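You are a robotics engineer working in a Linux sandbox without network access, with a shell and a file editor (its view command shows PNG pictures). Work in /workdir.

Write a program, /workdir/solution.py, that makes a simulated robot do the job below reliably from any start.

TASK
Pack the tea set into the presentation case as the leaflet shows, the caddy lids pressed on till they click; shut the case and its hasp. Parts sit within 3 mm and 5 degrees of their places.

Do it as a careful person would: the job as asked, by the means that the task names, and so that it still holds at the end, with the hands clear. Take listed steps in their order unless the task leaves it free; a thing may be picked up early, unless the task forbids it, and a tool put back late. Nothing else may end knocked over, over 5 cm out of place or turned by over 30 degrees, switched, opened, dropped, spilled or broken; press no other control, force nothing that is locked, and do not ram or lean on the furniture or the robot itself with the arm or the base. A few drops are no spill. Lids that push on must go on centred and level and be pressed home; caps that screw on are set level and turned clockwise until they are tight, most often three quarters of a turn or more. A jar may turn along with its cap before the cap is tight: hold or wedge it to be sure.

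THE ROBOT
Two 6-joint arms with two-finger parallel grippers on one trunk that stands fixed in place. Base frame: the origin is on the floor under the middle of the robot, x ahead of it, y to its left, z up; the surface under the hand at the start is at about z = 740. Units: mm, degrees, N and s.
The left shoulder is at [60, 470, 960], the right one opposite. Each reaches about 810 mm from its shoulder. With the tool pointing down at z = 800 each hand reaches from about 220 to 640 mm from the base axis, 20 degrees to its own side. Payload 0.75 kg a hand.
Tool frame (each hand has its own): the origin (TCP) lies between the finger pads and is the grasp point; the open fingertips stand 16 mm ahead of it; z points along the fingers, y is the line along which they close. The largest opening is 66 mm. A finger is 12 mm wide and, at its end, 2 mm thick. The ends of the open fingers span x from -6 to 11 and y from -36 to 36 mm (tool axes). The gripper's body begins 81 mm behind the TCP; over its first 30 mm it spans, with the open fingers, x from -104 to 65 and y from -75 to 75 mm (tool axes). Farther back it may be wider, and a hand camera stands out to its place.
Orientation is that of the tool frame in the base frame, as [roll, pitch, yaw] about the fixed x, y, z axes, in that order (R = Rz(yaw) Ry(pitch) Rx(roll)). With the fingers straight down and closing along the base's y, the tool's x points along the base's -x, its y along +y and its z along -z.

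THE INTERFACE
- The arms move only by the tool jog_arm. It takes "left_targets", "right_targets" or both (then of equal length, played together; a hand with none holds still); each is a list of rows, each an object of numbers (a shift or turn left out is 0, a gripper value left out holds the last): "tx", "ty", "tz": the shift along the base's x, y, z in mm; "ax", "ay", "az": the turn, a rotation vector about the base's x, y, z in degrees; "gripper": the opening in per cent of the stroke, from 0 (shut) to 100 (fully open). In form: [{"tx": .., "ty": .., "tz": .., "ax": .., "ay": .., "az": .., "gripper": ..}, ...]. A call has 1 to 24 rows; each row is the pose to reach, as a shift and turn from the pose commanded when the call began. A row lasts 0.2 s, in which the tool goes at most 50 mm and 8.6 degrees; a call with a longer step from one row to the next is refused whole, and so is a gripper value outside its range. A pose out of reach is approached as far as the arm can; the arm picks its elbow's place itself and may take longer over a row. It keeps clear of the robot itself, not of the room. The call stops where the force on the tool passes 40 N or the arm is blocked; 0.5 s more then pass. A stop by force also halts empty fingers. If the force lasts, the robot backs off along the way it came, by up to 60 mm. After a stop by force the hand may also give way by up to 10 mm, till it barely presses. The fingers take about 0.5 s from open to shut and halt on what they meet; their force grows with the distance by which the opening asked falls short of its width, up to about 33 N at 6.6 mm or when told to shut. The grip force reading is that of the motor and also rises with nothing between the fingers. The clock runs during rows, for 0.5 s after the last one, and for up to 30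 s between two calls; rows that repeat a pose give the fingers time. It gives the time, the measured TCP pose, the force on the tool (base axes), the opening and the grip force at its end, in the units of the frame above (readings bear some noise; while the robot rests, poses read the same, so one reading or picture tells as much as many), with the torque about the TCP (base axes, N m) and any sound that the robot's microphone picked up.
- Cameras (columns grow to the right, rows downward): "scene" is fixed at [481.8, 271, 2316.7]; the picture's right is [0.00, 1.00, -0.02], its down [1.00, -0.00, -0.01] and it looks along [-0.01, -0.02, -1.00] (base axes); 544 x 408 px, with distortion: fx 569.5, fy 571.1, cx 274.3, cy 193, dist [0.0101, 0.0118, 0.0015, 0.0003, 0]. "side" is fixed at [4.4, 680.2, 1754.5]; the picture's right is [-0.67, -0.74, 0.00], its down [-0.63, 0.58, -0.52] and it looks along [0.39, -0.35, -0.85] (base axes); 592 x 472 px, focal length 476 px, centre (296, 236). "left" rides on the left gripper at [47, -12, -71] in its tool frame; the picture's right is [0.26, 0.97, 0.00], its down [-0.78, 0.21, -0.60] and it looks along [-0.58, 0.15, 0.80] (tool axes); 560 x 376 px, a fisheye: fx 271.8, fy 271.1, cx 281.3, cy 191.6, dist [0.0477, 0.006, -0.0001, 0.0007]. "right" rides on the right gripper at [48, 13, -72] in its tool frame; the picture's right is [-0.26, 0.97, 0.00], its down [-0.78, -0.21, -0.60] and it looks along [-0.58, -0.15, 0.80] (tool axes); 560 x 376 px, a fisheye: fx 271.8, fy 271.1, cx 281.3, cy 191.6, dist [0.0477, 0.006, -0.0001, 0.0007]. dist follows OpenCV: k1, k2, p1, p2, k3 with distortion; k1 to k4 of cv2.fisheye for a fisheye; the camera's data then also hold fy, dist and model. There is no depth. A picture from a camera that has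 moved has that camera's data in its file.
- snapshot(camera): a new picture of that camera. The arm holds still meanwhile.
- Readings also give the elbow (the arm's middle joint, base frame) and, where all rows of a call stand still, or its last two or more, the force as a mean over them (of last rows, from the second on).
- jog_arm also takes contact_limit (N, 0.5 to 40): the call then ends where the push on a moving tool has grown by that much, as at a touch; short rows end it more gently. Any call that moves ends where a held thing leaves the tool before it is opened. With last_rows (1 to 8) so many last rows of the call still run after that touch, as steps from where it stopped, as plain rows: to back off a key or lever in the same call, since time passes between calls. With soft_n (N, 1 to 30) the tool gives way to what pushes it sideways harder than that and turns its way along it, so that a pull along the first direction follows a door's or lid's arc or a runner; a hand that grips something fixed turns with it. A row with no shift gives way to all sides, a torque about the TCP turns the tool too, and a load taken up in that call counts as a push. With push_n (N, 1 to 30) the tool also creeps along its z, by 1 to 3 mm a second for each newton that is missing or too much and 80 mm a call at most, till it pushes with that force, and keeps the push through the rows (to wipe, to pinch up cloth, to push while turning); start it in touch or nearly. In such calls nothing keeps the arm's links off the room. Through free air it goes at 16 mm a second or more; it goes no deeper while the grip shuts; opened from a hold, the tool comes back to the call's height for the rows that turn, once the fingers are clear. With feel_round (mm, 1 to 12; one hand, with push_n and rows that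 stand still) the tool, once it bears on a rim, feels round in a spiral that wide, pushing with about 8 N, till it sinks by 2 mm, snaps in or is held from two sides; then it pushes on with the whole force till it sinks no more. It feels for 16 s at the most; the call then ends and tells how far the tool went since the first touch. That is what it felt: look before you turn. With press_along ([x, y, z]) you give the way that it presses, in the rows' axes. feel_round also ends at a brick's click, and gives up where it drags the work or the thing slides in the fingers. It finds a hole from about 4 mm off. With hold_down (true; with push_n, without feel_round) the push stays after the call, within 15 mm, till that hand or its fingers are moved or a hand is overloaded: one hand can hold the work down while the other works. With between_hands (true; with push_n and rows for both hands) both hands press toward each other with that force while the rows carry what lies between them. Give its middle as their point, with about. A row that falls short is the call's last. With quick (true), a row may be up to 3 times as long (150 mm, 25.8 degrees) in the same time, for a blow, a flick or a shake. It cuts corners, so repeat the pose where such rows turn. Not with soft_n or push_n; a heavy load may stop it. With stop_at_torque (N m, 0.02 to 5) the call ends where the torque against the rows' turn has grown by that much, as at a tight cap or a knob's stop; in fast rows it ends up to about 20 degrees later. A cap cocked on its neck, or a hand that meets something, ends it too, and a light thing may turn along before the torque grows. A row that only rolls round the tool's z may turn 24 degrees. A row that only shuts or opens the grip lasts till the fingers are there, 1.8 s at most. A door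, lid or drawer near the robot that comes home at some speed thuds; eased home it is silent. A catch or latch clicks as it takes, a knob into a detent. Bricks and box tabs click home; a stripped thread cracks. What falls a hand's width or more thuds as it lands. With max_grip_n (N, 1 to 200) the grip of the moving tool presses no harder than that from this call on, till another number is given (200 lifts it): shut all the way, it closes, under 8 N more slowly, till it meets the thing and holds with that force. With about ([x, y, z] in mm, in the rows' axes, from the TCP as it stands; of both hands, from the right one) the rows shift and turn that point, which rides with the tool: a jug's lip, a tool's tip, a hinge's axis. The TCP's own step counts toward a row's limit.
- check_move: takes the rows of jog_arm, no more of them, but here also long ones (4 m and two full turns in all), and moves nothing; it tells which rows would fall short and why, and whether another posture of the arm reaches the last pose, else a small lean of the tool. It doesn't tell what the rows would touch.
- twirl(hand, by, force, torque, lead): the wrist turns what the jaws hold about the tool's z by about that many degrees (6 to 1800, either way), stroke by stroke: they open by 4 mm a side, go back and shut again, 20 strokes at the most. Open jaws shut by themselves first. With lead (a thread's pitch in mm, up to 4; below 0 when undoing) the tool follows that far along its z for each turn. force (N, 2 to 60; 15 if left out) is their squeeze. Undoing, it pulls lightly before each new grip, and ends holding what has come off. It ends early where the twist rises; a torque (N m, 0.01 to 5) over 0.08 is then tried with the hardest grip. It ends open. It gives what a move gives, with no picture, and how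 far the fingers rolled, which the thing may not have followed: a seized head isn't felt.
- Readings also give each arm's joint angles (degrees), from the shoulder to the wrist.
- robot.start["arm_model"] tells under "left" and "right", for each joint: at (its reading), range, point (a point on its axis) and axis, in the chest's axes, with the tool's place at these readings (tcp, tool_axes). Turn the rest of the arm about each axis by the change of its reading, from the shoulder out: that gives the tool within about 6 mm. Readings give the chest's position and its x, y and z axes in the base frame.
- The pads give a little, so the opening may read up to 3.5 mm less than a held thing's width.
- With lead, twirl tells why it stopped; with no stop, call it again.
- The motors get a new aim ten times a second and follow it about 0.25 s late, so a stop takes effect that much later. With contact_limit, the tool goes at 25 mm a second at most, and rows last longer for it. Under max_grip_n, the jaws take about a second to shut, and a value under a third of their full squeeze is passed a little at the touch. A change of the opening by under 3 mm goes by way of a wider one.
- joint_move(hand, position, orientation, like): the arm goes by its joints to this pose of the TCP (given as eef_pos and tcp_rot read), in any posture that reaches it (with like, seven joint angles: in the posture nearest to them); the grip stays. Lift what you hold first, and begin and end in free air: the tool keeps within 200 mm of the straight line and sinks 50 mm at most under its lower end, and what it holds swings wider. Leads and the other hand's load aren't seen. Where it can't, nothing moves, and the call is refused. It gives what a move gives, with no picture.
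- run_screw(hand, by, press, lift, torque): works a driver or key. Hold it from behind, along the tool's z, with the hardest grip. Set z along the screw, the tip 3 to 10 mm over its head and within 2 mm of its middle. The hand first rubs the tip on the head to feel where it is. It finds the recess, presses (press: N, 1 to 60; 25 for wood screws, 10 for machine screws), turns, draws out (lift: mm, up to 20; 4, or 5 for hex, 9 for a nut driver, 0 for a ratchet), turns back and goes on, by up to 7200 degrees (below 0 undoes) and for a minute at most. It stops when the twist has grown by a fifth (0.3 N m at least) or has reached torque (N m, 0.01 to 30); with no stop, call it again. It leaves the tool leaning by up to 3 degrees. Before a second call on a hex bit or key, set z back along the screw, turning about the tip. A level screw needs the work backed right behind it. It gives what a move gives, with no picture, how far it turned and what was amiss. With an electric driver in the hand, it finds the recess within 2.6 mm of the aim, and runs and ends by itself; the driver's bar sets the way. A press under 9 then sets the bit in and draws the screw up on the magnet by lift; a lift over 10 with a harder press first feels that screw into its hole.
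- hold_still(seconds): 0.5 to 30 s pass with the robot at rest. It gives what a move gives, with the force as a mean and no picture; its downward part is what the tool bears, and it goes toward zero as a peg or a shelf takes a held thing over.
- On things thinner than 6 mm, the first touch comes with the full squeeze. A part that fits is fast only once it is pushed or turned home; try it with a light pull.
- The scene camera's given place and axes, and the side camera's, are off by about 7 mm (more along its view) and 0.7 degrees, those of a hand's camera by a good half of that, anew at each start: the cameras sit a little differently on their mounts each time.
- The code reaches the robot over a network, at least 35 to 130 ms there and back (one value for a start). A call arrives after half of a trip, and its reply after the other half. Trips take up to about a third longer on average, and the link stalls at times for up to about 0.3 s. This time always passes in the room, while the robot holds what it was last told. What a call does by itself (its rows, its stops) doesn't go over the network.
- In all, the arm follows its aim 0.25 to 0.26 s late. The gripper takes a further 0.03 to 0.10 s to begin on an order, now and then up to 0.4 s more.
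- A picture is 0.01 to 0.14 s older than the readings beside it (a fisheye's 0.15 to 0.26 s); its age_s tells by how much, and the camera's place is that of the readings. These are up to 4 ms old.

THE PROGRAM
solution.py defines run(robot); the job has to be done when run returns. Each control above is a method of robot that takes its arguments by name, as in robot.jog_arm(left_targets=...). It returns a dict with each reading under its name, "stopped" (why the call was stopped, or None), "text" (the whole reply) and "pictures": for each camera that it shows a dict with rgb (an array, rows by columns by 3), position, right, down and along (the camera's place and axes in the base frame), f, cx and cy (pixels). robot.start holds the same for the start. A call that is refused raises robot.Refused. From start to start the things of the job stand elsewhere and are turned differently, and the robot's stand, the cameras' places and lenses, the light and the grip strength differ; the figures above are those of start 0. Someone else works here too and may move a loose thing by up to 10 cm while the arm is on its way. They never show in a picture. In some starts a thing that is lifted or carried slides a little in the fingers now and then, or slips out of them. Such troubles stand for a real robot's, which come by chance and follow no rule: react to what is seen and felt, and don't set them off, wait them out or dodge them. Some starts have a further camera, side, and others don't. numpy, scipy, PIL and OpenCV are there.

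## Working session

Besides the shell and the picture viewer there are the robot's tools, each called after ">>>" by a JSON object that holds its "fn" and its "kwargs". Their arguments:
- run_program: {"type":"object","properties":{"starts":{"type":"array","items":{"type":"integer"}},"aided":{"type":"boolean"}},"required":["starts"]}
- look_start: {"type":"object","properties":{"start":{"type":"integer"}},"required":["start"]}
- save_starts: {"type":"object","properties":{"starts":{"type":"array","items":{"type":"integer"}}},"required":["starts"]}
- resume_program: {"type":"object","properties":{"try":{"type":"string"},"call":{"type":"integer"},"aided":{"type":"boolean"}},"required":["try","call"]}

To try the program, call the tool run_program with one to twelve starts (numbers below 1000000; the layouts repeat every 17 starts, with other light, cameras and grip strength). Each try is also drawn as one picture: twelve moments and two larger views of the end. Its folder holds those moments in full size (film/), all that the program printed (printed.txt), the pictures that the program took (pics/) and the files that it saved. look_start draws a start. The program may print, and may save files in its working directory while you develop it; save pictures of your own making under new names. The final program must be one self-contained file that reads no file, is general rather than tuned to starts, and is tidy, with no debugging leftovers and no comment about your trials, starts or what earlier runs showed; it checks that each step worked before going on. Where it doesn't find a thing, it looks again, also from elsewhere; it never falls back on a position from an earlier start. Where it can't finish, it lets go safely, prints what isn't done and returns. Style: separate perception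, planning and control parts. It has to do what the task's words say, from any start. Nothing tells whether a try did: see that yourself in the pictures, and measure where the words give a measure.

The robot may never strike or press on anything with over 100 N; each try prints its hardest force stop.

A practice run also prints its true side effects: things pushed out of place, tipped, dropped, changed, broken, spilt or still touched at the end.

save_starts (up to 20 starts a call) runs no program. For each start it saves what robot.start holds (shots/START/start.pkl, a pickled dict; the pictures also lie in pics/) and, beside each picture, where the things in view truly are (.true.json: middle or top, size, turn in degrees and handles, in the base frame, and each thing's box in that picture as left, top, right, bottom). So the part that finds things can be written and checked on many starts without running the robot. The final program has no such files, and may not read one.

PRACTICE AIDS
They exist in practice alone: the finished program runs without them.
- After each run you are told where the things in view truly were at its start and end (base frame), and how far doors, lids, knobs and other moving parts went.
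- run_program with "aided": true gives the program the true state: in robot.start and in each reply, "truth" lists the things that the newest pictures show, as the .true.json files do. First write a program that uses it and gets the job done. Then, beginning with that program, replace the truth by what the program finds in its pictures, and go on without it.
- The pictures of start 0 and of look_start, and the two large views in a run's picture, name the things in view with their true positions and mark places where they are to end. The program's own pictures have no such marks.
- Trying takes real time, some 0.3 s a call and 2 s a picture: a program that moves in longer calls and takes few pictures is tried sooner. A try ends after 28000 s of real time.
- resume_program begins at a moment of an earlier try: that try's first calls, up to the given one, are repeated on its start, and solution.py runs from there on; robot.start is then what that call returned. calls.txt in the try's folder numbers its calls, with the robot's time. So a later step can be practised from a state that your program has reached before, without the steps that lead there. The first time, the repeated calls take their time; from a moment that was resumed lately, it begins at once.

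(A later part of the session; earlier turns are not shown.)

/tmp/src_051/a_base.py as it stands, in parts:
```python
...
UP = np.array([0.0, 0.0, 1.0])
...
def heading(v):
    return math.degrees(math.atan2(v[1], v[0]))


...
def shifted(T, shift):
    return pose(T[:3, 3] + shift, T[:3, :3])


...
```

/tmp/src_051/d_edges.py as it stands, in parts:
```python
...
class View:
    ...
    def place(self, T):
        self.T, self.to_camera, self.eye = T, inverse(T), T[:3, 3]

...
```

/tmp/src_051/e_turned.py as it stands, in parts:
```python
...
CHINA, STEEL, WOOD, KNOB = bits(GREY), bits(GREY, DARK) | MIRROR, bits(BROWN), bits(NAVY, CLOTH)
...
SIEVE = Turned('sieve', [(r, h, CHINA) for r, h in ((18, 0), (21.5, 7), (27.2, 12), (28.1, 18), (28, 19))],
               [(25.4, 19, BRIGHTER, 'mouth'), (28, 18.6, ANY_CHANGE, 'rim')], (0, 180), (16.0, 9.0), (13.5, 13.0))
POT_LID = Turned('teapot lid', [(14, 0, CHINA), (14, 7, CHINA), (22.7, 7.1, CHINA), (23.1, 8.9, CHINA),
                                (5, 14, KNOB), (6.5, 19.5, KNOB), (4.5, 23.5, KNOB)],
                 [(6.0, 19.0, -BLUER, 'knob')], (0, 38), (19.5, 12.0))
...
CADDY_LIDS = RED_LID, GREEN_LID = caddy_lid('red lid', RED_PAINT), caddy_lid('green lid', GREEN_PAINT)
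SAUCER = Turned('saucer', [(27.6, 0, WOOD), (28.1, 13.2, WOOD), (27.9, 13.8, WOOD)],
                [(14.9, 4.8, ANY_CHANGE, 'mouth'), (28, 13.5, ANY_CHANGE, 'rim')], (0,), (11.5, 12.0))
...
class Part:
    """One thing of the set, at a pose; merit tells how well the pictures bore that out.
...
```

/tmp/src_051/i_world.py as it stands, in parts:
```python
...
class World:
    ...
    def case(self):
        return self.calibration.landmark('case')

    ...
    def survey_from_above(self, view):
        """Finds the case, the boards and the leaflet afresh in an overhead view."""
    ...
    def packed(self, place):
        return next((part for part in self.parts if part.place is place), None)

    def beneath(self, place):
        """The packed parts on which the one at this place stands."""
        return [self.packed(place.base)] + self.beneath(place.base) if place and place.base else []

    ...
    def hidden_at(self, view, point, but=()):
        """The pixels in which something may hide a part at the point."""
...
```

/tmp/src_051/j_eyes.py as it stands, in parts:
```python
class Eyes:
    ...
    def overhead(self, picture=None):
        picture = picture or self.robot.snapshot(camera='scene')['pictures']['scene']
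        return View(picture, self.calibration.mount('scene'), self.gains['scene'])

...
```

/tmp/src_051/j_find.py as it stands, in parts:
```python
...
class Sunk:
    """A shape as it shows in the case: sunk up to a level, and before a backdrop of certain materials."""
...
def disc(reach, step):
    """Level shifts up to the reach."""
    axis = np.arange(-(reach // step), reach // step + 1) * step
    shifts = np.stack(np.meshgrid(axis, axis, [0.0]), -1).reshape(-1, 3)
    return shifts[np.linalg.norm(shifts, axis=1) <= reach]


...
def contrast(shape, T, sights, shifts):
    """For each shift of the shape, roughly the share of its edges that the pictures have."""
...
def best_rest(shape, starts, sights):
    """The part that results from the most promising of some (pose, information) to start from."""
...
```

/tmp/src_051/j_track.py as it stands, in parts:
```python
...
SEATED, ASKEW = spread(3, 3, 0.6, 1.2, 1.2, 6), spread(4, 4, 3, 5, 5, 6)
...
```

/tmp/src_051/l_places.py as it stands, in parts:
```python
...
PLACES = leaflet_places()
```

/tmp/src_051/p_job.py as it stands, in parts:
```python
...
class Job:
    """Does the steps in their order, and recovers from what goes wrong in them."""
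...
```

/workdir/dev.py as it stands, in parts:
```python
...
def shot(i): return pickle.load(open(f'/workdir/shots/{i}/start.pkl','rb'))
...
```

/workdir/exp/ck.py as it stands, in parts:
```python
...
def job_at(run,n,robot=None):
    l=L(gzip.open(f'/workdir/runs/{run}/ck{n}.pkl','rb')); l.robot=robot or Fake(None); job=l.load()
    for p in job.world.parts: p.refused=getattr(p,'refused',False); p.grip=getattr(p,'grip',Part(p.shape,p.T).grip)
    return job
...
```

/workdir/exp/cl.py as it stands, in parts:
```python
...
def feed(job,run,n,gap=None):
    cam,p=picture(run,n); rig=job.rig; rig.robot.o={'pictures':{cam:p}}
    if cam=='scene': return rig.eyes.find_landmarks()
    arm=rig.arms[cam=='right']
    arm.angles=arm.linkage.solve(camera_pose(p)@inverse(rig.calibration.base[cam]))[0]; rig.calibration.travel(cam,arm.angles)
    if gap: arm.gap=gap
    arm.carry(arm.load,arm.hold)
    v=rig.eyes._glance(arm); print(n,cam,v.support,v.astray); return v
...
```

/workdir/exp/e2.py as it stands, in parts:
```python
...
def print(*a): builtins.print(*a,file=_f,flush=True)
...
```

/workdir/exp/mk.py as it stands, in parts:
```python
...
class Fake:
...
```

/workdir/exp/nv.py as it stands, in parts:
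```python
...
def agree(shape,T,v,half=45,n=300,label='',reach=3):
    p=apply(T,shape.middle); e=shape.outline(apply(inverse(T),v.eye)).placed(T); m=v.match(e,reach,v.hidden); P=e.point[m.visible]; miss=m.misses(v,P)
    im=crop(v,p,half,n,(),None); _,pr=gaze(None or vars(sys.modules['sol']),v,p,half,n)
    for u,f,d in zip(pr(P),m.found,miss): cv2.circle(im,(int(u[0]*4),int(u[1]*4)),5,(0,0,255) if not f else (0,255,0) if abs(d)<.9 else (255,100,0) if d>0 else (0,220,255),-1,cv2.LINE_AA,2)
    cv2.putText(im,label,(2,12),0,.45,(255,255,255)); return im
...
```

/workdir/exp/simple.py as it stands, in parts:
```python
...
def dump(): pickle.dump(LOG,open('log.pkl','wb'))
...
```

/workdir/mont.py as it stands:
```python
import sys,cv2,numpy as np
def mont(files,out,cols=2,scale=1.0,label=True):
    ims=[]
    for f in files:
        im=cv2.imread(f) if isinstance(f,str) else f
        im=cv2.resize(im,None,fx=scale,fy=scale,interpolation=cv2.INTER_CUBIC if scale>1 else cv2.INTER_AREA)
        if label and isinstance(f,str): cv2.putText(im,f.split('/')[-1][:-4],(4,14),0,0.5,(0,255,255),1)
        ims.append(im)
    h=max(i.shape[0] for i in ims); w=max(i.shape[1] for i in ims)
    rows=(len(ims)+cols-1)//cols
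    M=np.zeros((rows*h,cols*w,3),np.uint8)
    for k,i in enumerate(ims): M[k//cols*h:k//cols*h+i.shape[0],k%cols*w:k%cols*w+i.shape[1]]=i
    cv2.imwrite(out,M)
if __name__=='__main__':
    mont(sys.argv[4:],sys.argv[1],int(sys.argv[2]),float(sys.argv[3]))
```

View /workdir/v/a.png

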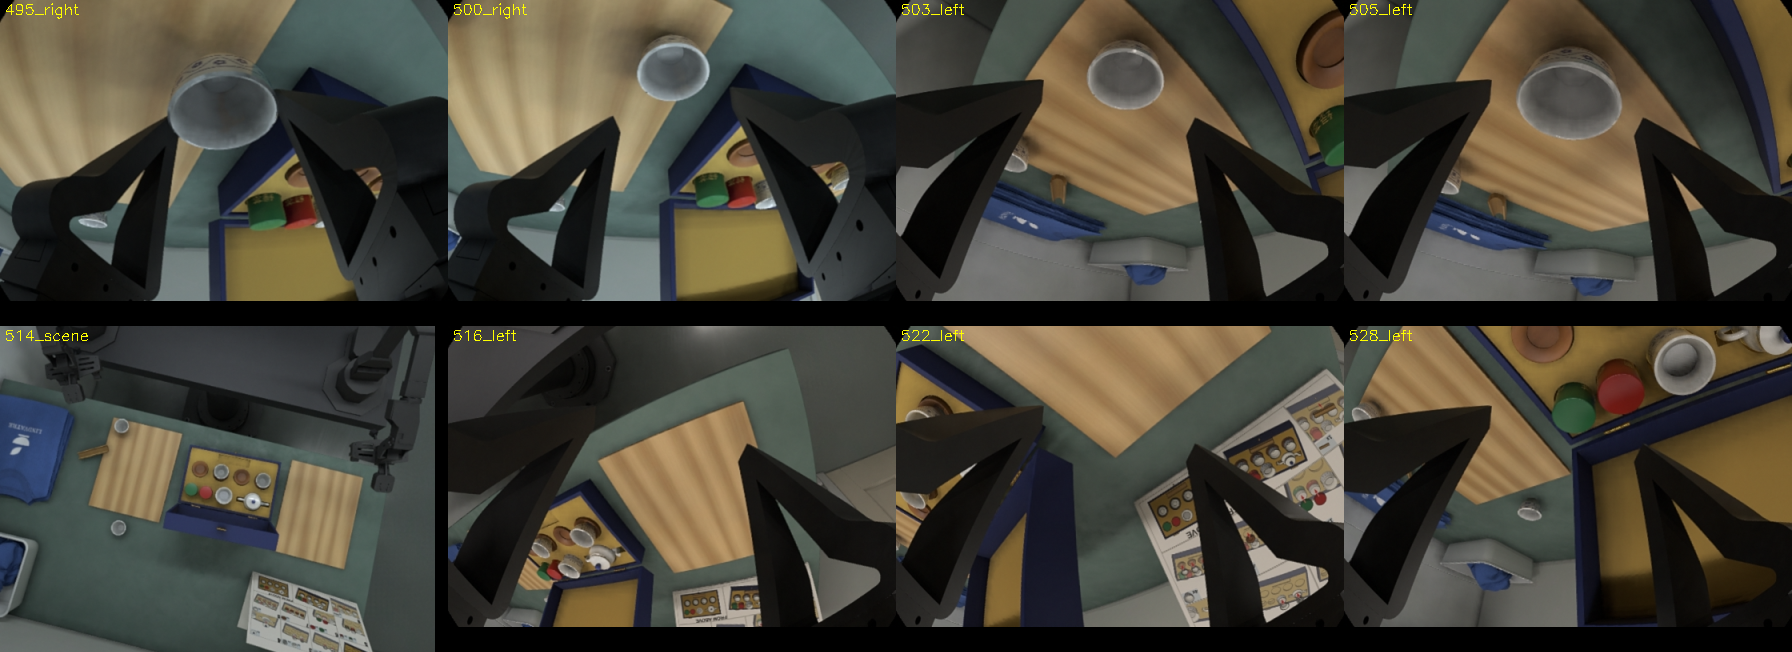

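```bash
cd /workdir && cat src/j_eyes.py src/h_eyes.py; grep -n "def close_viewpoints" -A16 src/*.py; grep -n "def viewpoints" -A40 src/k_plan.py; cat exp/ck.py exp/wrap.py exp/e13.py exp/e21.py
```

```text
class Eyes:
    """Takes pictures, and places their cameras by the edges of the case and the boards."""

    def __init__(self, robot, world):
        self.robot, self.world, self.calibration = robot, world, world.calibration
        pictures = robot.start['pictures']
        self.gains = {camera: white_balance(pictures[camera]) for camera in ('scene',) + SIDES}
        self.blank = {side: self._seat(side, pictures[side], robot.start[side + '_finger_gap']) for side in SIDES}

    def _seat(self, side, picture, gap):
        """Finds the camera's place on the hand; gives a view that knows how far each pixel is from being hidden."""
        calibration = self.calibration
        view = View(picture, calibration.mount(side))
        calibration.seat_camera(side, camera_seat(view, gap))
        fingers = lambda eye: finger_outline(gap), lambda x: small_poses(0 * x[..., :6]), view.hidden
        calibration.observe(view, lambda x: calibration.mount(side, x), [fingers], (2, 2))
        free = np.pad(1 - (view.hidden | finger_mask(view, pose(), FULL_GAP)), 1)
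        view.inset = cv2.distanceTransform(free, cv2.DIST_L2, 3)[1:-1, 1:-1]
        return view

    def _place(self, name):
        return lambda x: self.calibration.landmark(name, x)

    def _shapes(self, names, hidden):
        return [(lambda eye, name=name: self.world.landmark_outline(name, eye), self._place(name), hidden)
                for name in names]

    def _covered(self, view, margin):
        covered = np.zeros_like(view.hidden)
        for points in self.world.covers():
            paint_hull(covered, view, points)
        return grown(covered, margin) | view.hidden

    def overhead(self, picture=None):
        picture = picture or self.robot.snapshot(camera='scene')['pictures']['scene']
        return View(picture, self.calibration.mount('scene'), self.gains['scene'])

    def find_landmarks(self):
        """Finds the case and the boards afresh from above; gives the view."""
        view = self.overhead()
        if not self.world.survey_from_above(view):
            raise Trouble('the case or a board is not in sight')
        before = self.world.landmarks()
        self.calibration.observe(view, lambda x: self.calibration.mount('scene', x),
                                 self._shapes(before, self._covered(view, 1)), (4, 3, 2, 2))
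        self.world.follow(before)
        self.world.update_leaflet(view)
        return view

    def look(self, arm):
        """A view from the arm's camera. A picture of a swaying hand belies its readings, so a misfit is retaken."""
        view = self._glance(arm)
        if 'case' in view.astray:
            arm.take(self.robot.hold_still(seconds=0.6))
            view = self._glance(arm)
        return view

    def _glance(self, arm):
        """One view, which also tells how the part in the hand sits there."""
        calibration, side = self.calibration, arm.side
        picture = self.robot.snapshot(camera=side)['pictures'][side]
        arm.angles = arm.linkage.solve(camera_pose(picture) @ inverse(calibration.base[side]))[0]
        view = View(picture, arm.pose @ calibration.mount(side), self.gains[side])
        view.side, view.angles = side, arm.angles
        view.hidden |= finger_mask(view, arm.pose, arm.gap)
        gilded = np.zeros_like(view.hidden)
        paint_hull(gilded, view, self.world.case_hulls()[0])
        view.labels[(gilded > 0) & (view.labels == BOARD)] = GREY
        if arm.load:
            seen = see_in_hand(view, arm.pose, arm.load, arm.hold)
            arm.load.merit = seen.merit
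            arm.carry(arm.load, inverse(arm.pose) @ seen.T)
        self.register(view)
        arm.carry(arm.load, arm.hold)
        return view

    def register(self, view):
        """Places a new view; where it bears out a landmark poorly, it tries whether the landmarks have been nudged."""
        calibration, before, prior = self.calibration, self.world.landmarks(), self.calibration.state()
        merit = self.locate(view)
        if any(agreeing < 0.78 * visible - 2 for agreeing, visible in view.support.values()):
            least = -np.inf if view.astray else merit + 5.0
            calibration.restore(prior)
            for name in view.support:
                calibration.loosen(name, (5.0, 5.0, 1.7))
            if self.locate(view) < least:
                calibration.restore(prior)
                self.locate(view)
        self.world.follow(before)

    def locate(self, view):
        """Places a hand's view by the landmarks and learns from it, unless they are not where they should be.

        Afterwards view.astray names the landmarks that were not, and view.anchor is the case's pose.
        """
        calibration, world = self.calibration, self.world

        def camera(x):
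            return calibration.tool(view.side, view.angles, x) @ calibration.mount(view.side, x)

        view.place(camera(calibration.x))
        covered = self._covered(view, 4)
        names, doubt = [], 0.0
        for name, T in world.landmarks().items():
            points = apply(T, world.landmark_outline(name, apply(inverse(T), view.eye)).point)
            points = points[sample(covered, view.project(points), 1, cv2.INTER_NEAREST) == 0]
            if len(points) >= 6:
                names.append(name)
                doubt = max(doubt, calibration.doubt(view, camera, self._place(name), points[::4]))
        guesses = [None] if names else []
        if doubt > 12.0:
            guesses += [calibration.explain_turn(camera, view.T[:3, :3] @ rotvec)
                        for rotvec in rough_turns(view, world)]
        reaches = [reach for reach in (20, 14, 10, 7) if reach < 3 * doubt] + [5, 3, 2, 2]
        before, fits = calibration.state(), []
        for guess in guesses:
            counts = calibration.observe(view, camera, self._shapes(names, covered), reaches, guess)
            fits.append((np.sum(counts, 0) @ vec(1.0, -0.62), dict(zip(names, counts)), calibration.state()))
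            calibration.restore(before)
            if np.sum(counts, 0) @ vec(1.0, -0.85) > 0.0 and fits[-1][0] > 25.0:
                break
        merit, view.support, after = max(fits, key=lambda fit: fit[0], default=(0.0, {}, before))
        view.astray = [name for name, (agreeing, visible) in view.support.items()
                       if agreeing < (0.6 if name == 'case' else 0.5) * visible - 8]
        if not view.astray and (doubt < 20.0 or merit > 12.0):
            calibration.restore(after)
        view.place(camera(calibration.x))
        view.anchor = world.case
        height, width = view.hidden.shape
        ground = view.on_level(np.mgrid[1.5:width:4, 1.5:height:4].T, TABLE_Z)
        view.cluttered = grown(cv2.resize(np.uint8(~world.in_work_area(ground)), (width, height)), 3)
        return merit

    def relocate(self, view):
        """Places an earlier view anew, by what has been learnt since."""
        before = self.calibration.state()
        self.calibration.forget_slack(view.side, 0.0)
        self.locate(view)
        self.calibration.restore(before)
        view.place(self.world.case @ inverse(view.anchor) @ view.T)

# ======================================================================
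# Perception: taking pictures, and keeping the calibration up to date with each
# ======================================================================

def cube_grid(reach, step):
    axis = np.arange(-reach, reach + 1e-6, step)
    return np.stack(np.meshgrid(axis, axis, axis), -1).reshape(-1, 3)


def paint(mask, view, polygon, steps=6):
    corners = np.concatenate([np.linspace(a, b, steps, endpoint=False)
                              for a, b in zip(polygon, np.roll(polygon, -1, 0))])
    cv2.fillPoly(mask, [np.round(np.clip(view.project(corners), -2000, 2000)).astype(np.int32)], 1)


def paint_hull(mask, view, points):
    pixels = view.project(points[apply(view.to_camera, points)[:, 2] > 5.0])
    if len(pixels) > 2:
        cv2.fillConvexPoly(mask, cv2.convexHull(np.round(np.clip(pixels, -2000, 2000)).astype(np.int32)), 1)


def grown(mask, pixels):
    return cv2.dilate(mask, np.ones((2 * pixels + 1,) * 2, np.uint8))


def finger_mask(view, tool, gap):
    mask = np.zeros_like(view.hidden)
    for sign in (1, -1):
        paint(mask, view, apply(tool, on_finger(FINGER_SILHOUETTE, sign, gap)))
    return grown(mask, 3)


def camera_seat(view, gap):
    """Where a hand's camera sits in the tool's frame, from a view of the fingers that is placed in that frame."""
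    shifts = cube_grid(18.0, 1.5)
    edges = finger_outline(gap)[::2]
    brightness = view.image @ np.float32(BRIGHTER)
    pixels, normals = view.project(edges.point + shifts[:, None]), view.trace(edges)[1]
    outer, inner = sample(brightness, pixels + 4 * normals), sample(brightness, pixels - 4 * normals)
    merit = np.mean(np.clip(np.log((outer + 10) / (inner + 10)), -0.5, 0.7) - np.clip(inner - 60, 0, 40) / 60, 1)
    fits = []
    for _ in range(8):
        shift = shifts[merit.argmax()]
        merit[np.linalg.norm(shifts - shift, axis=1) < 4] = -np.inf
        fits.append(refine(lambda eye: finger_outline(gap), [(view, view.hidden)], pose(shift),
                           spread(5, 5, 5, 0.05, 0.05, 0.05), (6, 4, 3, 2), pose()))
    return view.eye - max(fits, key=lambda fit: fit.agreeing).T[:3, 3]


def rough_turns(view, world):
    """The turns of the camera, about its own axes, that best lay the landmarks on their materials."""
    probes = []
    for name, T in world.landmarks().items():
        edges = world.landmark_outline(name, apply(inverse(T), view.eye))
        sides = [(-10.0, BOARD, True), (10.0, TABLE, True)]
        if name == 'case':
            edges, sides = edges[edges.change[:, 2] > 0.5], [(-8.0, LINING, True), (14.0, LINING, False)]
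        probes += [(p, label, there) for offset, label, there in sides
                   for p in apply(T, edges.point + offset * edges.outward)]
    points, labels, there = map(np.array, zip(*probes))
    turns = cube_grid(10.0, 2.0)
    pixels = view.lens.project(apply(view.to_camera, points) @ Rotation.from_rotvec(turns, degrees=True).as_matrix())
    seen = sample(np.where(view.hidden > 0, DARK, view.labels).astype(np.uint8), pixels, DARK, cv2.INTER_NEAREST)
    votes = np.sum(np.where((seen == labels) == there, 1.0, -1.0) * among(seen, (TABLE, BOARD, LINING, NAVY)), 1)
    for _ in range(4):
        best = turns[votes.argmax()]
        votes[np.linalg.norm(turns - best, axis=1) < 3.0] = -np.inf
        yield best
src/k_plan.py:147:def close_viewpoints(linkage, spot):
src/k_plan.py-148-    """Poses of the tool from which its camera has a close view of the spot."""
src/k_plan.py-149-    return np.array([pose(spot, tool_axes(linkage.azimuth(spot) + skew, lean)) @ pose(vec(25.0, 0.0, -110.0))
src/k_plan.py-150-                     for skew in range(-120, 121, 30) for lean in (0, 20, 40, 55)])
138:def viewpoints(linkage):
139-    """Poses of the tool from which its camera looks down at the table."""
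140-    poses = [pose(linkage.shoulder * vec(1, 1, 0) + distance * bearing(azimuth) + height * UP,
141-                  tool_axes(azimuth, lean, roll))
142-             for distance, lean in ((240, -8), (310, 0), (380, 0), (450, 0), (520, 5), (590, 15))
143-             for azimuth in range(-75, 76, 10) for height in (930.0, 1000.0) for roll in (0, -55, 55)]
144-    return np.array([T for T in poses if T[0, 3] > 220])
145-
146-
147-def close_viewpoints(linkage, spot):
148-    """Poses of the tool from which its camera has a close view of the spot."""
149-    return np.array([pose(spot, tool_axes(linkage.azimuth(spot) + skew, lean)) @ pose(vec(25.0, 0.0, -110.0))
150-                     for skew in range(-120, 121, 30) for lean in (0, 20, 40, 55)])
"job, views = at(RUN, checkpoint, upto): the job at a checkpoint, with the later calls' readings and looks taken in"
from mk import *
import sol, gzip
sol.say=lambda *a:None
np.set_printoptions(precision=1,suppress=True,linewidth=200)
class L(pickle.Unpickler):
    def persistent_load(s,k):
        if k[0]=='robot': return s.robot
        if k[0]=='g': return getattr(sol,k[1])
        return next(x for x in (TEA_SET if k[0]=='s' else PLACES) if x.name==k[1])
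def job_at(run,n,robot=None):
    l=L(gzip.open(f'/workdir/runs/{run}/ck{n}.pkl','rb')); l.robot=robot or Fake(None); job=l.load()
    for p in job.world.parts: p.refused=getattr(p,'refused',False); p.grip=getattr(p,'grip',Part(p.shape,p.T).grip)
    return job
def at(run,n,upto,base=0):
    robot=Fake(None); job=job_at(run,n,robot); rig=job.rig; views=[]; top=None
    it=(c for c in calls_of(run,False) if c[0]!='note'); next(it)
    for i,(name,k,o) in enumerate(it,1+base):
        if i<=n: continue
        if i>upto: break
        if name=='snapshot': o['pictures']={c:dict(p,rgb=cv2.imdecode(np.frombuffer(p['rgb'],np.uint8),1)) for c,p in o['pictures'].items()}
        robot.o=o
        if name=='jog_arm': rig.arms['right_targets' in k].take(o)
        elif name=='hold_still': pass
        elif k['camera']=='scene': top=rig.eyes.find_landmarks()
        elif k['camera'] in SIDES: v=rig.eyes._glance(rig.arms[k['camera']=='right']); v.n=i; v.truth=o.get('truth'); views.append(v)
    for v in views: rig.eyes.relocate(v)
    return job,views,top

class _Saver(_pickle.Pickler):
    def persistent_id(s, o):
        if isinstance(o, Recorder): return ('robot',)
        if isinstance(o, type) and globals().get(o.__name__) is o and o.__module__ == Recorder.__module__: return ('g', o.__name__)
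        if isinstance(o, (Turned, Scoop)): return ('s', o.name)
        if isinstance(o, Place): return ('p', o.name)
class _Loader(_pickle.Unpickler):
    def persistent_load(s, k):
        if k[0] == 'robot': return s.robot
        if k[0] == 'g': return globals()[k[1]]
        return next(x for x in (TEA_SET if k[0] == 's' else PLACES) if x.name == k[1])
_DEV = {}
def checkpoint(job, label=''):
    robot = _DEV['robot']; n = robot.n + _DEV.get('base', 0)
    say('== checkpoint', n, label, 't', robot.last['time_s'], 'cpu %.0f' % time.process_time())
    import gzip
    for v in job.rig.eyes.blank.values(): v.image = v.raw = v.labels = None; v.inset = np.round(v.inset)
    with gzip.open('ck%d.pkl' % n, 'wb', 1) as f: _Saver(f, 4).dump(job)
def load_checkpoint(path, robot):
    import gzip
    L = _Loader(gzip.open(path, 'rb')); L.robot = robot
    return L.load()
def dev_begin(robot):
    "gives the recorder and the resumed job, if any"
    import os, re
    robot = _DEV['robot'] = Recorder(robot); job = None
    if robot.start['time_s'] > 0:
        run, n = open('/workdir/resume.txt').read().split()
        _DEV['base'] = int(n); job = load_checkpoint('/workdir/runs/%s/ck%s.pkl' % (run, n), robot)
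        for p in job.world.parts: p.grip = getattr(p, 'grip', Part(p.shape, p.T).grip)
    return robot, job
def dev_view(kind, view, seen, was):
    robot = _DEV['robot']; d = difference(seen.T, was.T)
    say('   %s #%d %s merit %.2f d %s tilt %.1f' % (kind, robot.n, seen.shape.name, seen.merit, d, seen.tilt), {k[0]: '%d/%d' % tuple(v) for k, v in view.support.items()}, view.astray or '')
    robot.note('view', what=kind, shape=seen.shape.name, T=seen.T, was=was.T, cam=view.T, merit=seen.merit, hidden=np.packbits(view.hidden))
def dev_note(kind, view, world):
    robot = _DEV['robot']
    say('   %s #%d' % (kind, robot.n), {k[0]: '%d/%d' % tuple(v) for k, v in getattr(view, 'support', {}).items()}, getattr(view, 'astray', '') or '')
    robot.note('lidview', what=kind, cam=view.T, case=world.case, lid=world.lid_angle, hidden=np.packbits(view.hidden))
def dev_snap(rig, arm):
    side = arm.side
    picture = rig.robot.snapshot(camera=side)['pictures'][side]
    dev_note('snap', View(picture, arm.pose @ rig.calibration.mount(side)), rig.world)
    if 'side' in _DEV.get('cams', ()): rig.robot.snapshot(camera='side')
def dev_trouble(e):
    import traceback
    say('!! trouble:', e, '' if isinstance(e, Trouble) else traceback.format_exc())
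    _DEV['troubles'] = _DEV.get('troubles', 0) + 1
    if _DEV['troubles'] > _DEV.get('most', 7): raise SystemError('too many troubles')

_stock = Rig.take_stock
def take_stock(self):
    _DEV['stock'] = _DEV.get('stock', 0) + 1
    if _DEV['stock'] > 7: raise SystemError('too many surveys')
    _stock(self)
Rig.take_stock = take_stock
def run(robot):
    robot, job = dev_begin(robot)
    job = job or Job(robot)
    job.rig.vain_eyes = getattr(job.rig, 'vain_eyes', [])
    try:
        job.work()
        print('DONE')
    except Trouble as e:
        print('FAILED', e); checkpoint(job, 'giving up'); _DEV['stock'] = 0
        job.give_up(e)
    except SystemError as e:
        print('FAILED', e)
    checkpoint(job, 'end')
    print('calls', robot.n, 'cpu %.0f' % time.process_time(), 'case', job.world.case[:2, 3], heading(job.world.case[:3, 0]), 'missing', [s.name for s in job.world.missing()])

def run(robot):
    robot = Recorder(robot)
    def snap(c):
        o = robot.snapshot(camera=c)
        say(robot.n, c, [(t['centre'], t['tilt']) for t in o.get('truth') or [] if t['name'] == 'infuser'])
    snap('left')
    rows = [dict(zip(ROW_KEYS, r)) for r in ([6, -5, 21, -1.3, -1.3, -0.2], [5.8, -4.2, 29, -1.3, -1.3, -0.2], [5.8, -4.2, 37.3, -1.3, -1.3, -0.2], [5.8, -4.2, 37.3, -1.3, -1.3, -0.2])]
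    o = robot.jog_arm(left_targets=rows)
    say(o['text'])
    for _ in range(4):
        snap('left')
        robot.hold_still(seconds=0.5)
    snap('scene')
```

```bash
cd /workdir && cat exp/mk.py | head -40; cat exp/rec.py; grep -n "WELLS\b" src/e_shapes.py | head -3; grep -n "^WELLS" -A8 src/*.py; grep -n "^SAUCER\|^CUP\|^POT_LID\|^SIEVE" -A4 src/e_turned.py; grep -n "def tool_axes" -A8 src/*.py; grep -n "^HOVER\|HOVER,\|, HOVER" src/*.py | head -3; grep -n "def stop_height" -A32 src/l_grasp.py
```

```text
from dev import *
from sol import *
RUNS={int(os.path.basename(r).split('start')[1]):os.path.basename(r) for r in glob.glob('/workdir/runs/01[123]_start*')}
def truth_of(run):
    d={}
    for n,k,o in calls_of(run,False):
        for t in o.get('truth') or []: d[(t['name'],tuple(t['centre']))]=t
    return list(d.values())
def load(i):
    D=pickle.load(open(f'/workdir/exp/sv{i}.pkl','rb'))
    for v in D['views']+[D['top']]:
        v.image=cv2.GaussianBlur(v.raw.astype(np.float32),(0,0),0.6)*np.float32(v.gains); v.labels=materials(v.image)
        h,w=v.hidden.shape; v.cluttered=grown(cv2.resize(np.uint8(~D['world'].in_work_area(v.on_level(np.mgrid[1.5:w:4,1.5:h:4].T,TABLE_Z))),(w,h)),3)
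    return D
class Fake:
    def __init__(s,start): s.start=start
    def snapshot(s,**k): return s.o
if __name__=='__main__':
  for i in range(17):
    it=(c for c in calls_of(RUNS[i]) if c[0]!='note'); robot=Fake(next(it)[2]); rig=Rig(robot); views=[]
    rig.world.survey_from_above(rig.eyes.overhead(robot.start['pictures']['scene']))
    for n,k,o in it:
        robot.o=o
        if n=='jog_arm': rig.arms['right_targets' in k].take(o)
        elif k['camera']=='scene': top=rig.eyes.find_landmarks()
        else: views.append(rig.eyes._glance(rig.arms[k['camera']=='right']))
    a=[v.astray for v in views if v.astray]
    for v in views: rig.eyes.relocate(v)
    if a: print('astray',a)
    top.place(rig.calibration.mount('scene'))
    print(i,len(views),' '.join('%d/%d'%tuple(np.sum(list(v.support.values()),0)) if v.support else '-' for v in views))
    for v in views+[top]:
        v.gains=(v.image/np.maximum(cv2.GaussianBlur(v.raw.astype(np.float32),(0,0),0.6),1e-6))[200,280]; del v.image, v.labels
    pickle.dump(dict(world=rig.world,views=views,top=top,truth=truth_of(RUNS[i])),open(f'exp/sv{i}.pkl','wb'))
def rig_of(i):
    D=load(i); rig=Rig(Fake(next(calls_of(RUNS[i]))[2])); W=D['world']; rig.world=W; rig.calibration=W.calibration; rig.eyes.world=W; rig.eyes.calibration=W.calibration
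    for a in rig.arms: a.calibration=W.calibration; a.angles=a.linkage.solve(rig.parking_pose(a))[0]
    S={s.name:s for s in TEA_SET}; W.parts=[Part(S[n],T,1.0) for n,T in pickle.load(open(f'/workdir/exp/parts{i}.pkl','rb'))]
    return rig,D
def survey_of(run,upto):

# ---------------- development wrapper (not part of the final program)
import pickle as _pickle
np.set_printoptions(suppress=True, precision=1, linewidth=200)
_LOGF = open('log.txt', 'w')
def say(*a):
    print(*a, file=_LOGF, flush=True)
class Recorder:
    def __init__(s, robot):
        s._r = robot; s.start = robot.start; s.Refused = robot.Refused; s.n = 0; s.last = robot.start
        s._f = open('calls.pkl', 'wb'); s._put('start', {}, robot.start)
    def _put(s, name, kw, o):
        o = dict(o)
        if o.get('pictures'):
            o['pictures'] = {c: dict(p, rgb=cv2.imencode('.png', np.asarray(p['rgb'])[..., :3], [cv2.IMWRITE_PNG_COMPRESSION, 1])[1].tobytes()) for c, p in o['pictures'].items()}
        _pickle.dump((name, kw, o), s._f); s._f.flush()
    def __getattr__(s, name):
        f = getattr(s._r, name)
        def call(**kw):
            o = f(**kw); s.n += 1; s._put(name, kw, o); s.last = o if 'time_s' in o else s.last
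            extra = {k: v for k, v in o.items() if not k.startswith(('left_', 'right_', 'chest')) and k not in ('text', 'pictures', 'truth', 'time_s', 'stops so far') and 'allow a turn' not in k and not k.startswith('stopped in') and v}
            if extra: say('   call', s.n, name, extra)
            return o
        return call
    def note(s, kind, **k):
        _pickle.dump(('note', dict(k, kind=kind, n=s.n), {}), s._f); s._f.flush()
11:WELLS = {'teapot': (-89.0, 51.8, 31.6, 31.0), 'pitcher': (12.2, 51.8, 27.5, 28.0),
91:    for name, (x, y, radius, depth) in WELLS.items():
97:    y = WELLS['teapot'][1]
src/e_shapes.py:11:WELLS = {'teapot': (-89.0, 51.8, 31.6, 31.0), 'pitcher': (12.2, 51.8, 27.5, 28.0),
src/e_shapes.py-12-         'red caddy': (73.2, 51.8, 22.2, 28.0), 'green caddy': (125.3, 51.8, 22.2, 28.0),
src/e_shapes.py-13-         'saucer 1': (-111.0, -25.3, 29.4, 8.0), 'saucer 2': (-37.0, -25.3, 29.4, 8.0),
src/e_shapes.py-14-         'saucer 3': (37.0, -25.3, 29.4, 8.0), 'saucer 4': (111.0, -25.3, 29.4, 8.0)}
src/e_shapes.py-15-TEAPOT_SLOT, TEAPOT_SLOT_HALF = (-149.0, -33.0), 8.3
src/e_shapes.py-16-SCOOP_SLOT, SCOOP_SLOT_DEPTH = (-92.0, -63.0), 7.5
src/e_shapes.py-17-INSERT_FLATS = [(x, -64.0, INSERT_TOP) for x in (-77.0, 77.0)]  # beside the scoop's slot, wide enough for a part
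src/e_shapes.py-18-HINGE, LID_OPEN, LID_DEPTH, LID_HOLLOW = vec(0.0, 106.0, 45.0), 100.0, 45.0, 35.0
src/e_shapes.py-19-HASP_HINGE, HASP_LENGTH, HASP_HALF = vec(0.0, -105.5, 61.5), 40.0, 13.0
196:SIEVE = Turned('sieve', [(r, h, CHINA) for r, h in ((18, 0), (21.5, 7), (27.2, 12), (28.1, 18), (28, 19))],
197-               [(25.4, 19, BRIGHTER, 'mouth'), (28, 18.6, ANY_CHANGE, 'rim')], (0, 180), (16.0, 9.0), (13.5, 13.0))
198:POT_LID = Turned('teapot lid', [(14, 0, CHINA), (14, 7, CHINA), (22.7, 7.1, CHINA), (23.1, 8.9, CHINA),
199-                                (5, 14, KNOB), (6.5, 19.5, KNOB), (4.5, 23.5, KNOB)],
200-                 [(6.0, 19.0, -BLUER, 'knob')], (0, 38), (19.5, 12.0))
201-RED_CADDY, GREEN_CADDY = caddy('red caddy', RED_PAINT, REDDER), caddy('green caddy', GREEN_PAINT, vec(-0.6, 1, -0.4))
202-CADDY_LIDS = RED_LID, GREEN_LID = caddy_lid('red lid', RED_PAINT), caddy_lid('green lid', GREEN_PAINT)
203:SAUCER = Turned('saucer', [(27.6, 0, WOOD), (28.1, 13.2, WOOD), (27.9, 13.8, WOOD)],
204-                [(14.9, 4.8, ANY_CHANGE, 'mouth'), (28, 13.5, ANY_CHANGE, 'rim')], (0,), (11.5, 12.0))
205:CUP = Turned('cup', [(r, h, CHINA) for r, h in ((12.3, 0), (12.3, 3), (16.5, 7.1), (20.8, 14), (22.9, 23), (25, 33.5),
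206-                                                (24.9, 34))],
207-             [(23.1, 34, BRIGHTER, 'mouth'), (25, 33.6, ANY_CHANGE, 'rim')], (0, 63, 180), (32.5, 7.0), (24.0, 11.0))
208-SCOOP = Scoop()
209-TEAPOT_NECK = Turned('teapot', [(23, 0, CHINA), (23, 10.3, CHINA), (6.5, 15.4, KNOB), (6.5, 25, KNOB)],
src/a_base.py:100:def tool_axes(azimuth, lean=0.0, roll=0.0):
src/a_base.py-101-    """Tool pointing down, its fingers leaning toward the azimuth, then rolled about its own z."""
src/a_base.py-102-    return turn_z(azimuth) @ turn([0.0, -lean, 0.0]) @ np.diag([-1.0, 1.0, -1.0]) @ turn_z(roll)
src/a_base.py-103-
src/a_base.py-104-
src/a_base.py-105-# ======================================================================
src/a_base.py-106-# Cameras
src/a_base.py-107-# ======================================================================
src/a_base.py-108-
src/l_grasp.py:6:HOVER, LIFT, OPEN_PLAY, RELEASE_PLAY = 62.0, 22.0, 14.0, 7.0
src/l_grasp.py:24:    righting = np.maximum(lean_of(poses) - 42.0, 0.0)[..., None] * min(distance / HOVER, 1.0)
src/l_grasp.py:49:    for nearby in (pose(lift * UP) @ poses[keep], backed_off(poses[keep], HOVER)):
298:def stop_height(arm, target):
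299-    """How high over its seat the arm's load hangs when it is seated or the fingertips are about to meet the rim."""
300-    up = target.T[2, :3]
301-    tips = (apply(inverse(arm.hold), hand_balls(arm.gap)[:, :3]) @ up).min() - (arm.load.shape.body @ up).min()
302-    return max(target.sunk + 0.4 - tips, 0.0) if target.sunk or not target.place else 0.0
303-
304-
305-def way_in(rig, arm, seat, target):
306-    """The tool's poses that take its load from just over the rim to just under it.
307-
308-    A part with a sharp foot goes in tipped: its low edge dips past the rim and slides to the wall; then it is righted.
309-    In a well the low edge leads; a lid that goes over a neck trails it.
310-    """
311-    shape, foot = arm.load.shape, apply(seat, arm.hold[:3, 3])
312-    lowest = stop_height(arm, target) - target.entry
313-
314-    def posed(way, tilt, shift, height):
315-        tipped = turned_about(seat, foot, turn(np.cross(UP, way) * (tilt if target.sunk else -tilt)))
316-        return shifted(tipped, way * shift + UP * (target.entry + max(height, lowest)))
317-
318-    way = unit(np.cross(seat[:3, 1], UP))
319-    if target.place and shape in SHARP_FEET:
320-        tilt, ways = SHARP_FEET[shape], [way, -way]
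321-        balls, solids = hand_balls(arm.gap), rig.world.obstacles([arm.load])
322-        rooms = [min(arm_room(arm.linkage, [posed(way, tilt, -2.0, 5.0), posed(way, tilt, 2.5, -1.0)],
323-                              balls[balls[:, 2] < 0.0], solids).min(), 8.0)
324-                 + way @ bearing(arm.linkage.azimuth(foot)) for way in ways]
325-        way = ways[np.argmax(rooms)]
326-        say('   way', way, np.round(rooms, 1))  #DEV
327-        if max(rooms) > -1.0:
328-            return [posed(way, *step) for step in ((tilt, -2.0, 5.5), (tilt, -2.0, -2.0), (tilt, 2.8, -4.0),
329-                                                   (0.0, 1.5, -5.5), (0.0, 0.0, -7.0))]
330-    return [posed(way, 0.0, 0.0, 3.0), posed(way, 0.0, 0.0, -7.0)]
```

```bash
cd /workdir && cat > exp/mkck.py <<'EOF'
"mkck.py RUN uptopic call npacked: a checkpoint for a clean run, with the first places filled"
from cl import *
class S(pickle.Pickler):
    def persistent_id(s,o):
        if isinstance(o,Fake): return ('robot',)
        if isinstance(o,type) and getattr(sol,o.__name__,None) is o and o.__module__=='sol': return ('g',o.__name__)
        if isinstance(o,(Turned,Scoop)): return ('s',o.name)
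        if isinstance(o,Place): return ('p',o.name)
run,upto,call,k=sys.argv[1],*map(int,sys.argv[2:5])
import io,contextlib
s=int(run.split('start')[1]); job=Job(Fake(shot(s))); rig=job.rig; W=job.world
W.survey_from_above(rig.eyes.overhead(rig.robot.start['pictures']['scene']))
files=sorted(glob.glob(f'/workdir/runs/{run}/pics/*.png'))
ns=[(int(os.path.basename(f).split('_')[0]),'scene' in f) for f in files]
last=max(n for n,sc in ns if sc and n<=upto)
first=[n for n,sc in ns if 0<n<last][:22]
for n in first+[n for n,_ in ns if last<=n<=upto]:
    feed(job,run,n,66)
    if n==last: W.parts=[Part(p.shape,W.case@p.T) for p in PLACES[:min(k,9)]]; [setattr(q,'place',p) for q,p in zip(W.parts,PLACES)]
W.parts=[Part(p.shape,W.case@p.T) for p in PLACES[:k]]; [setattr(q,'place',p) for q,p in zip(W.parts,PLACES)]
job.handler.clicked={p for p in PLACES[:k] if p.shape in CADDY_LIDS}
for v in rig.eyes.blank.values(): v.image=v.raw=v.labels=None
with gzip.open(f'/workdir/runs/{run}/ck{call}.pkl','wb',1) as f: S(f,4).dump(job)
print(W.case[:3,3],heading(W.case[:3,0]))
EOF
ls -ld runs/052_start119; touch runs/052_start119/x && rm runs/052_start119/x
(./py exp/mkck.py 052_start119 550 501 13 > v/o1.txt 2>&1 & ./py exp/mkck.py 052_start125 514 465 14 > v/o2.txt 2>&1; wait); tail -8 v/o1.txt; tail -4 v/o2.txt; sed -n '452,468p' runs/052_start125/calls.txt | tr '\n' ';'
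```

```text
drwxr-xr-x 4 agent agent 4096 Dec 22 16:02 runs/052_start119
520 left {'case': (np.float64(74.57811850554022), np.int64(106)), 'right board': (np.float64(37.00134251981665), np.int64(53))} []
525 left {'case': (np.float64(96.27323194855241), np.int64(109)), 'right board': (np.float64(35.74637864398246), np.int64(55))} []
528 right {'right board': (np.float64(29.44388921103844), np.int64(34))} []
530 right {'right board': (np.float64(16.74838100745075), np.int64(18))} []
539 right {'case': (np.float64(58.139882303047756), np.int64(102)), 'right board': (np.float64(10.973014349020902), np.int64(12))} []
541 right {'case': (np.float64(61.47993109957654), np.int64(102)), 'right board': (np.float64(11.815037894342328), np.int64(12))} []
550 right {'case': (np.float64(91.71026092080436), np.int64(113)), 'right board': (np.float64(43.623250505967526), np.int64(55))} []
[480.8 165.3 740. ] -90.48805968940324
55 left {'case': (np.float64(1.7453756308670711), np.int64(33))} ['case']
57 left {'case': (np.float64(2.9964959979605865), np.int64(32))} ['case']
60 left {'case': (np.float64(18.272883682573962), np.int64(152)), 'left board': (np.float64(11.672215525603386), np.int64(14))} ['case']
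[474.4 137.6 740. ] -87.42500982946811
452 746.9 s jog_arm;453 747.0 s snapshot;454 750.1 s jog_arm;455 755.3 s jog_arm;456 755.4 s snapshot;457 757.0 s jog_arm;458 757.0 s snapshot;459 758.6 s jog_arm;460 760.2 s jog_arm;461 761.2 s jog_arm;462 763.0 s jog_arm;463 764.3 s jog_arm;464 767.2 s jog_arm;465 768.1 s jog_arm;466 772.1 s jog_arm;467 772.2 s snapshot;468 775.2 s jog_arm;
```

```bash
cd /workdir && cat > exp/t.py <<'EOF'
from cl import *
from nv import agree
run='052_start119'
job=job_at(run,501); W=job.world
def fits(views,part,place):
    sights=[(view,W.hidden_at(view,part.top,[part]+W.beneath(place))) for view in views]
    seated,shifts=W.seated(part,place),disc(6.0,1.5)
    backdrop = CHINA if part.shape in (POT_LID, SIEVE) else 0
    def fitted(lift,prior,search):
        shape=Sunk(part.shape,place.sunk+1.0-lift if place.sunk else -1.0,backdrop); T=shifted(seated,UP*lift)
        if search: T=shifted(T,shifts[contrast(shape,T,sights,shifts).argmax()])
        s=best_rest(shape,[(T,prior)],sights); return Part(part.shape,s.T,s.merit)
    F=[fitted(0.0,SEATED,False),fitted(0.0,SEATED,True)]+[fitted(l,ASKEW,l>0) for l in np.linspace(0,place.entry,3)]
    for f in F: print('   %.2f'%f.merit,f.middle-part.middle,'tilt %.1f'%f.tilt)
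    return F
V={}
for n in (550,562,568,604,609,644,649,686,688): V[n]=feed(job,run,n,{686:49,688:49}.get(n,66))
for n in (686,688):
    cv2.ellipse(V[n].hidden,(288,128),(74,64),0,0,360,1,-1)
p=W.packed(PLACES[12]); ims=[]
for ns in ([550],[686],[550,686]):
    print(ns); F=fits([V[n] for n in ns],p,p.place)
    for f in (F[0],max(F[2:],key=lambda f:f.merit)): ims.append(agree(SAUCER,f.T,V[ns[-1]],label='%s %.2f'%(ns,f.merit)))
mont(ims,'v/a.png',6,1)
EOF
./py exp/t.py | grep -v "{"
```

```text
[550]
   0.58 [-1.4 -1.   0.2] tilt 0.0
   0.58 [-1.4 -1.1  0.1] tilt 0.1
   0.74 [-0.6 -1.2  3.1] tilt 1.5
   0.75 [-0.6 -1.2  3.5] tilt 2.3
   0.70 [-0.4 -1.3  4.2] tilt 3.3
[686]
   0.34 [ 0.5 -0.6 -0. ] tilt 0.1
   0.47 [4.7 1.3 0.1] tilt 0.2
   0.33 [ 0.4 -0.7  0.1] tilt 2.5
   0.55 [ 0.8 -1.5  3.8] tilt 6.5
   0.66 [-0.7 -2.6  5.3] tilt 7.6
[550, 686]
   0.55 [-0.  -0.8 -0.1] tilt 0.2
   0.56 [ 0.  -0.8 -0.1] tilt 0.2
   0.59 [-0.7 -1.1  2.8] tilt 1.0
   0.73 [-0.3 -1.6  4.5] tilt 7.0
   0.75 [-0.2 -1.8  4.6] tilt 7.2
```

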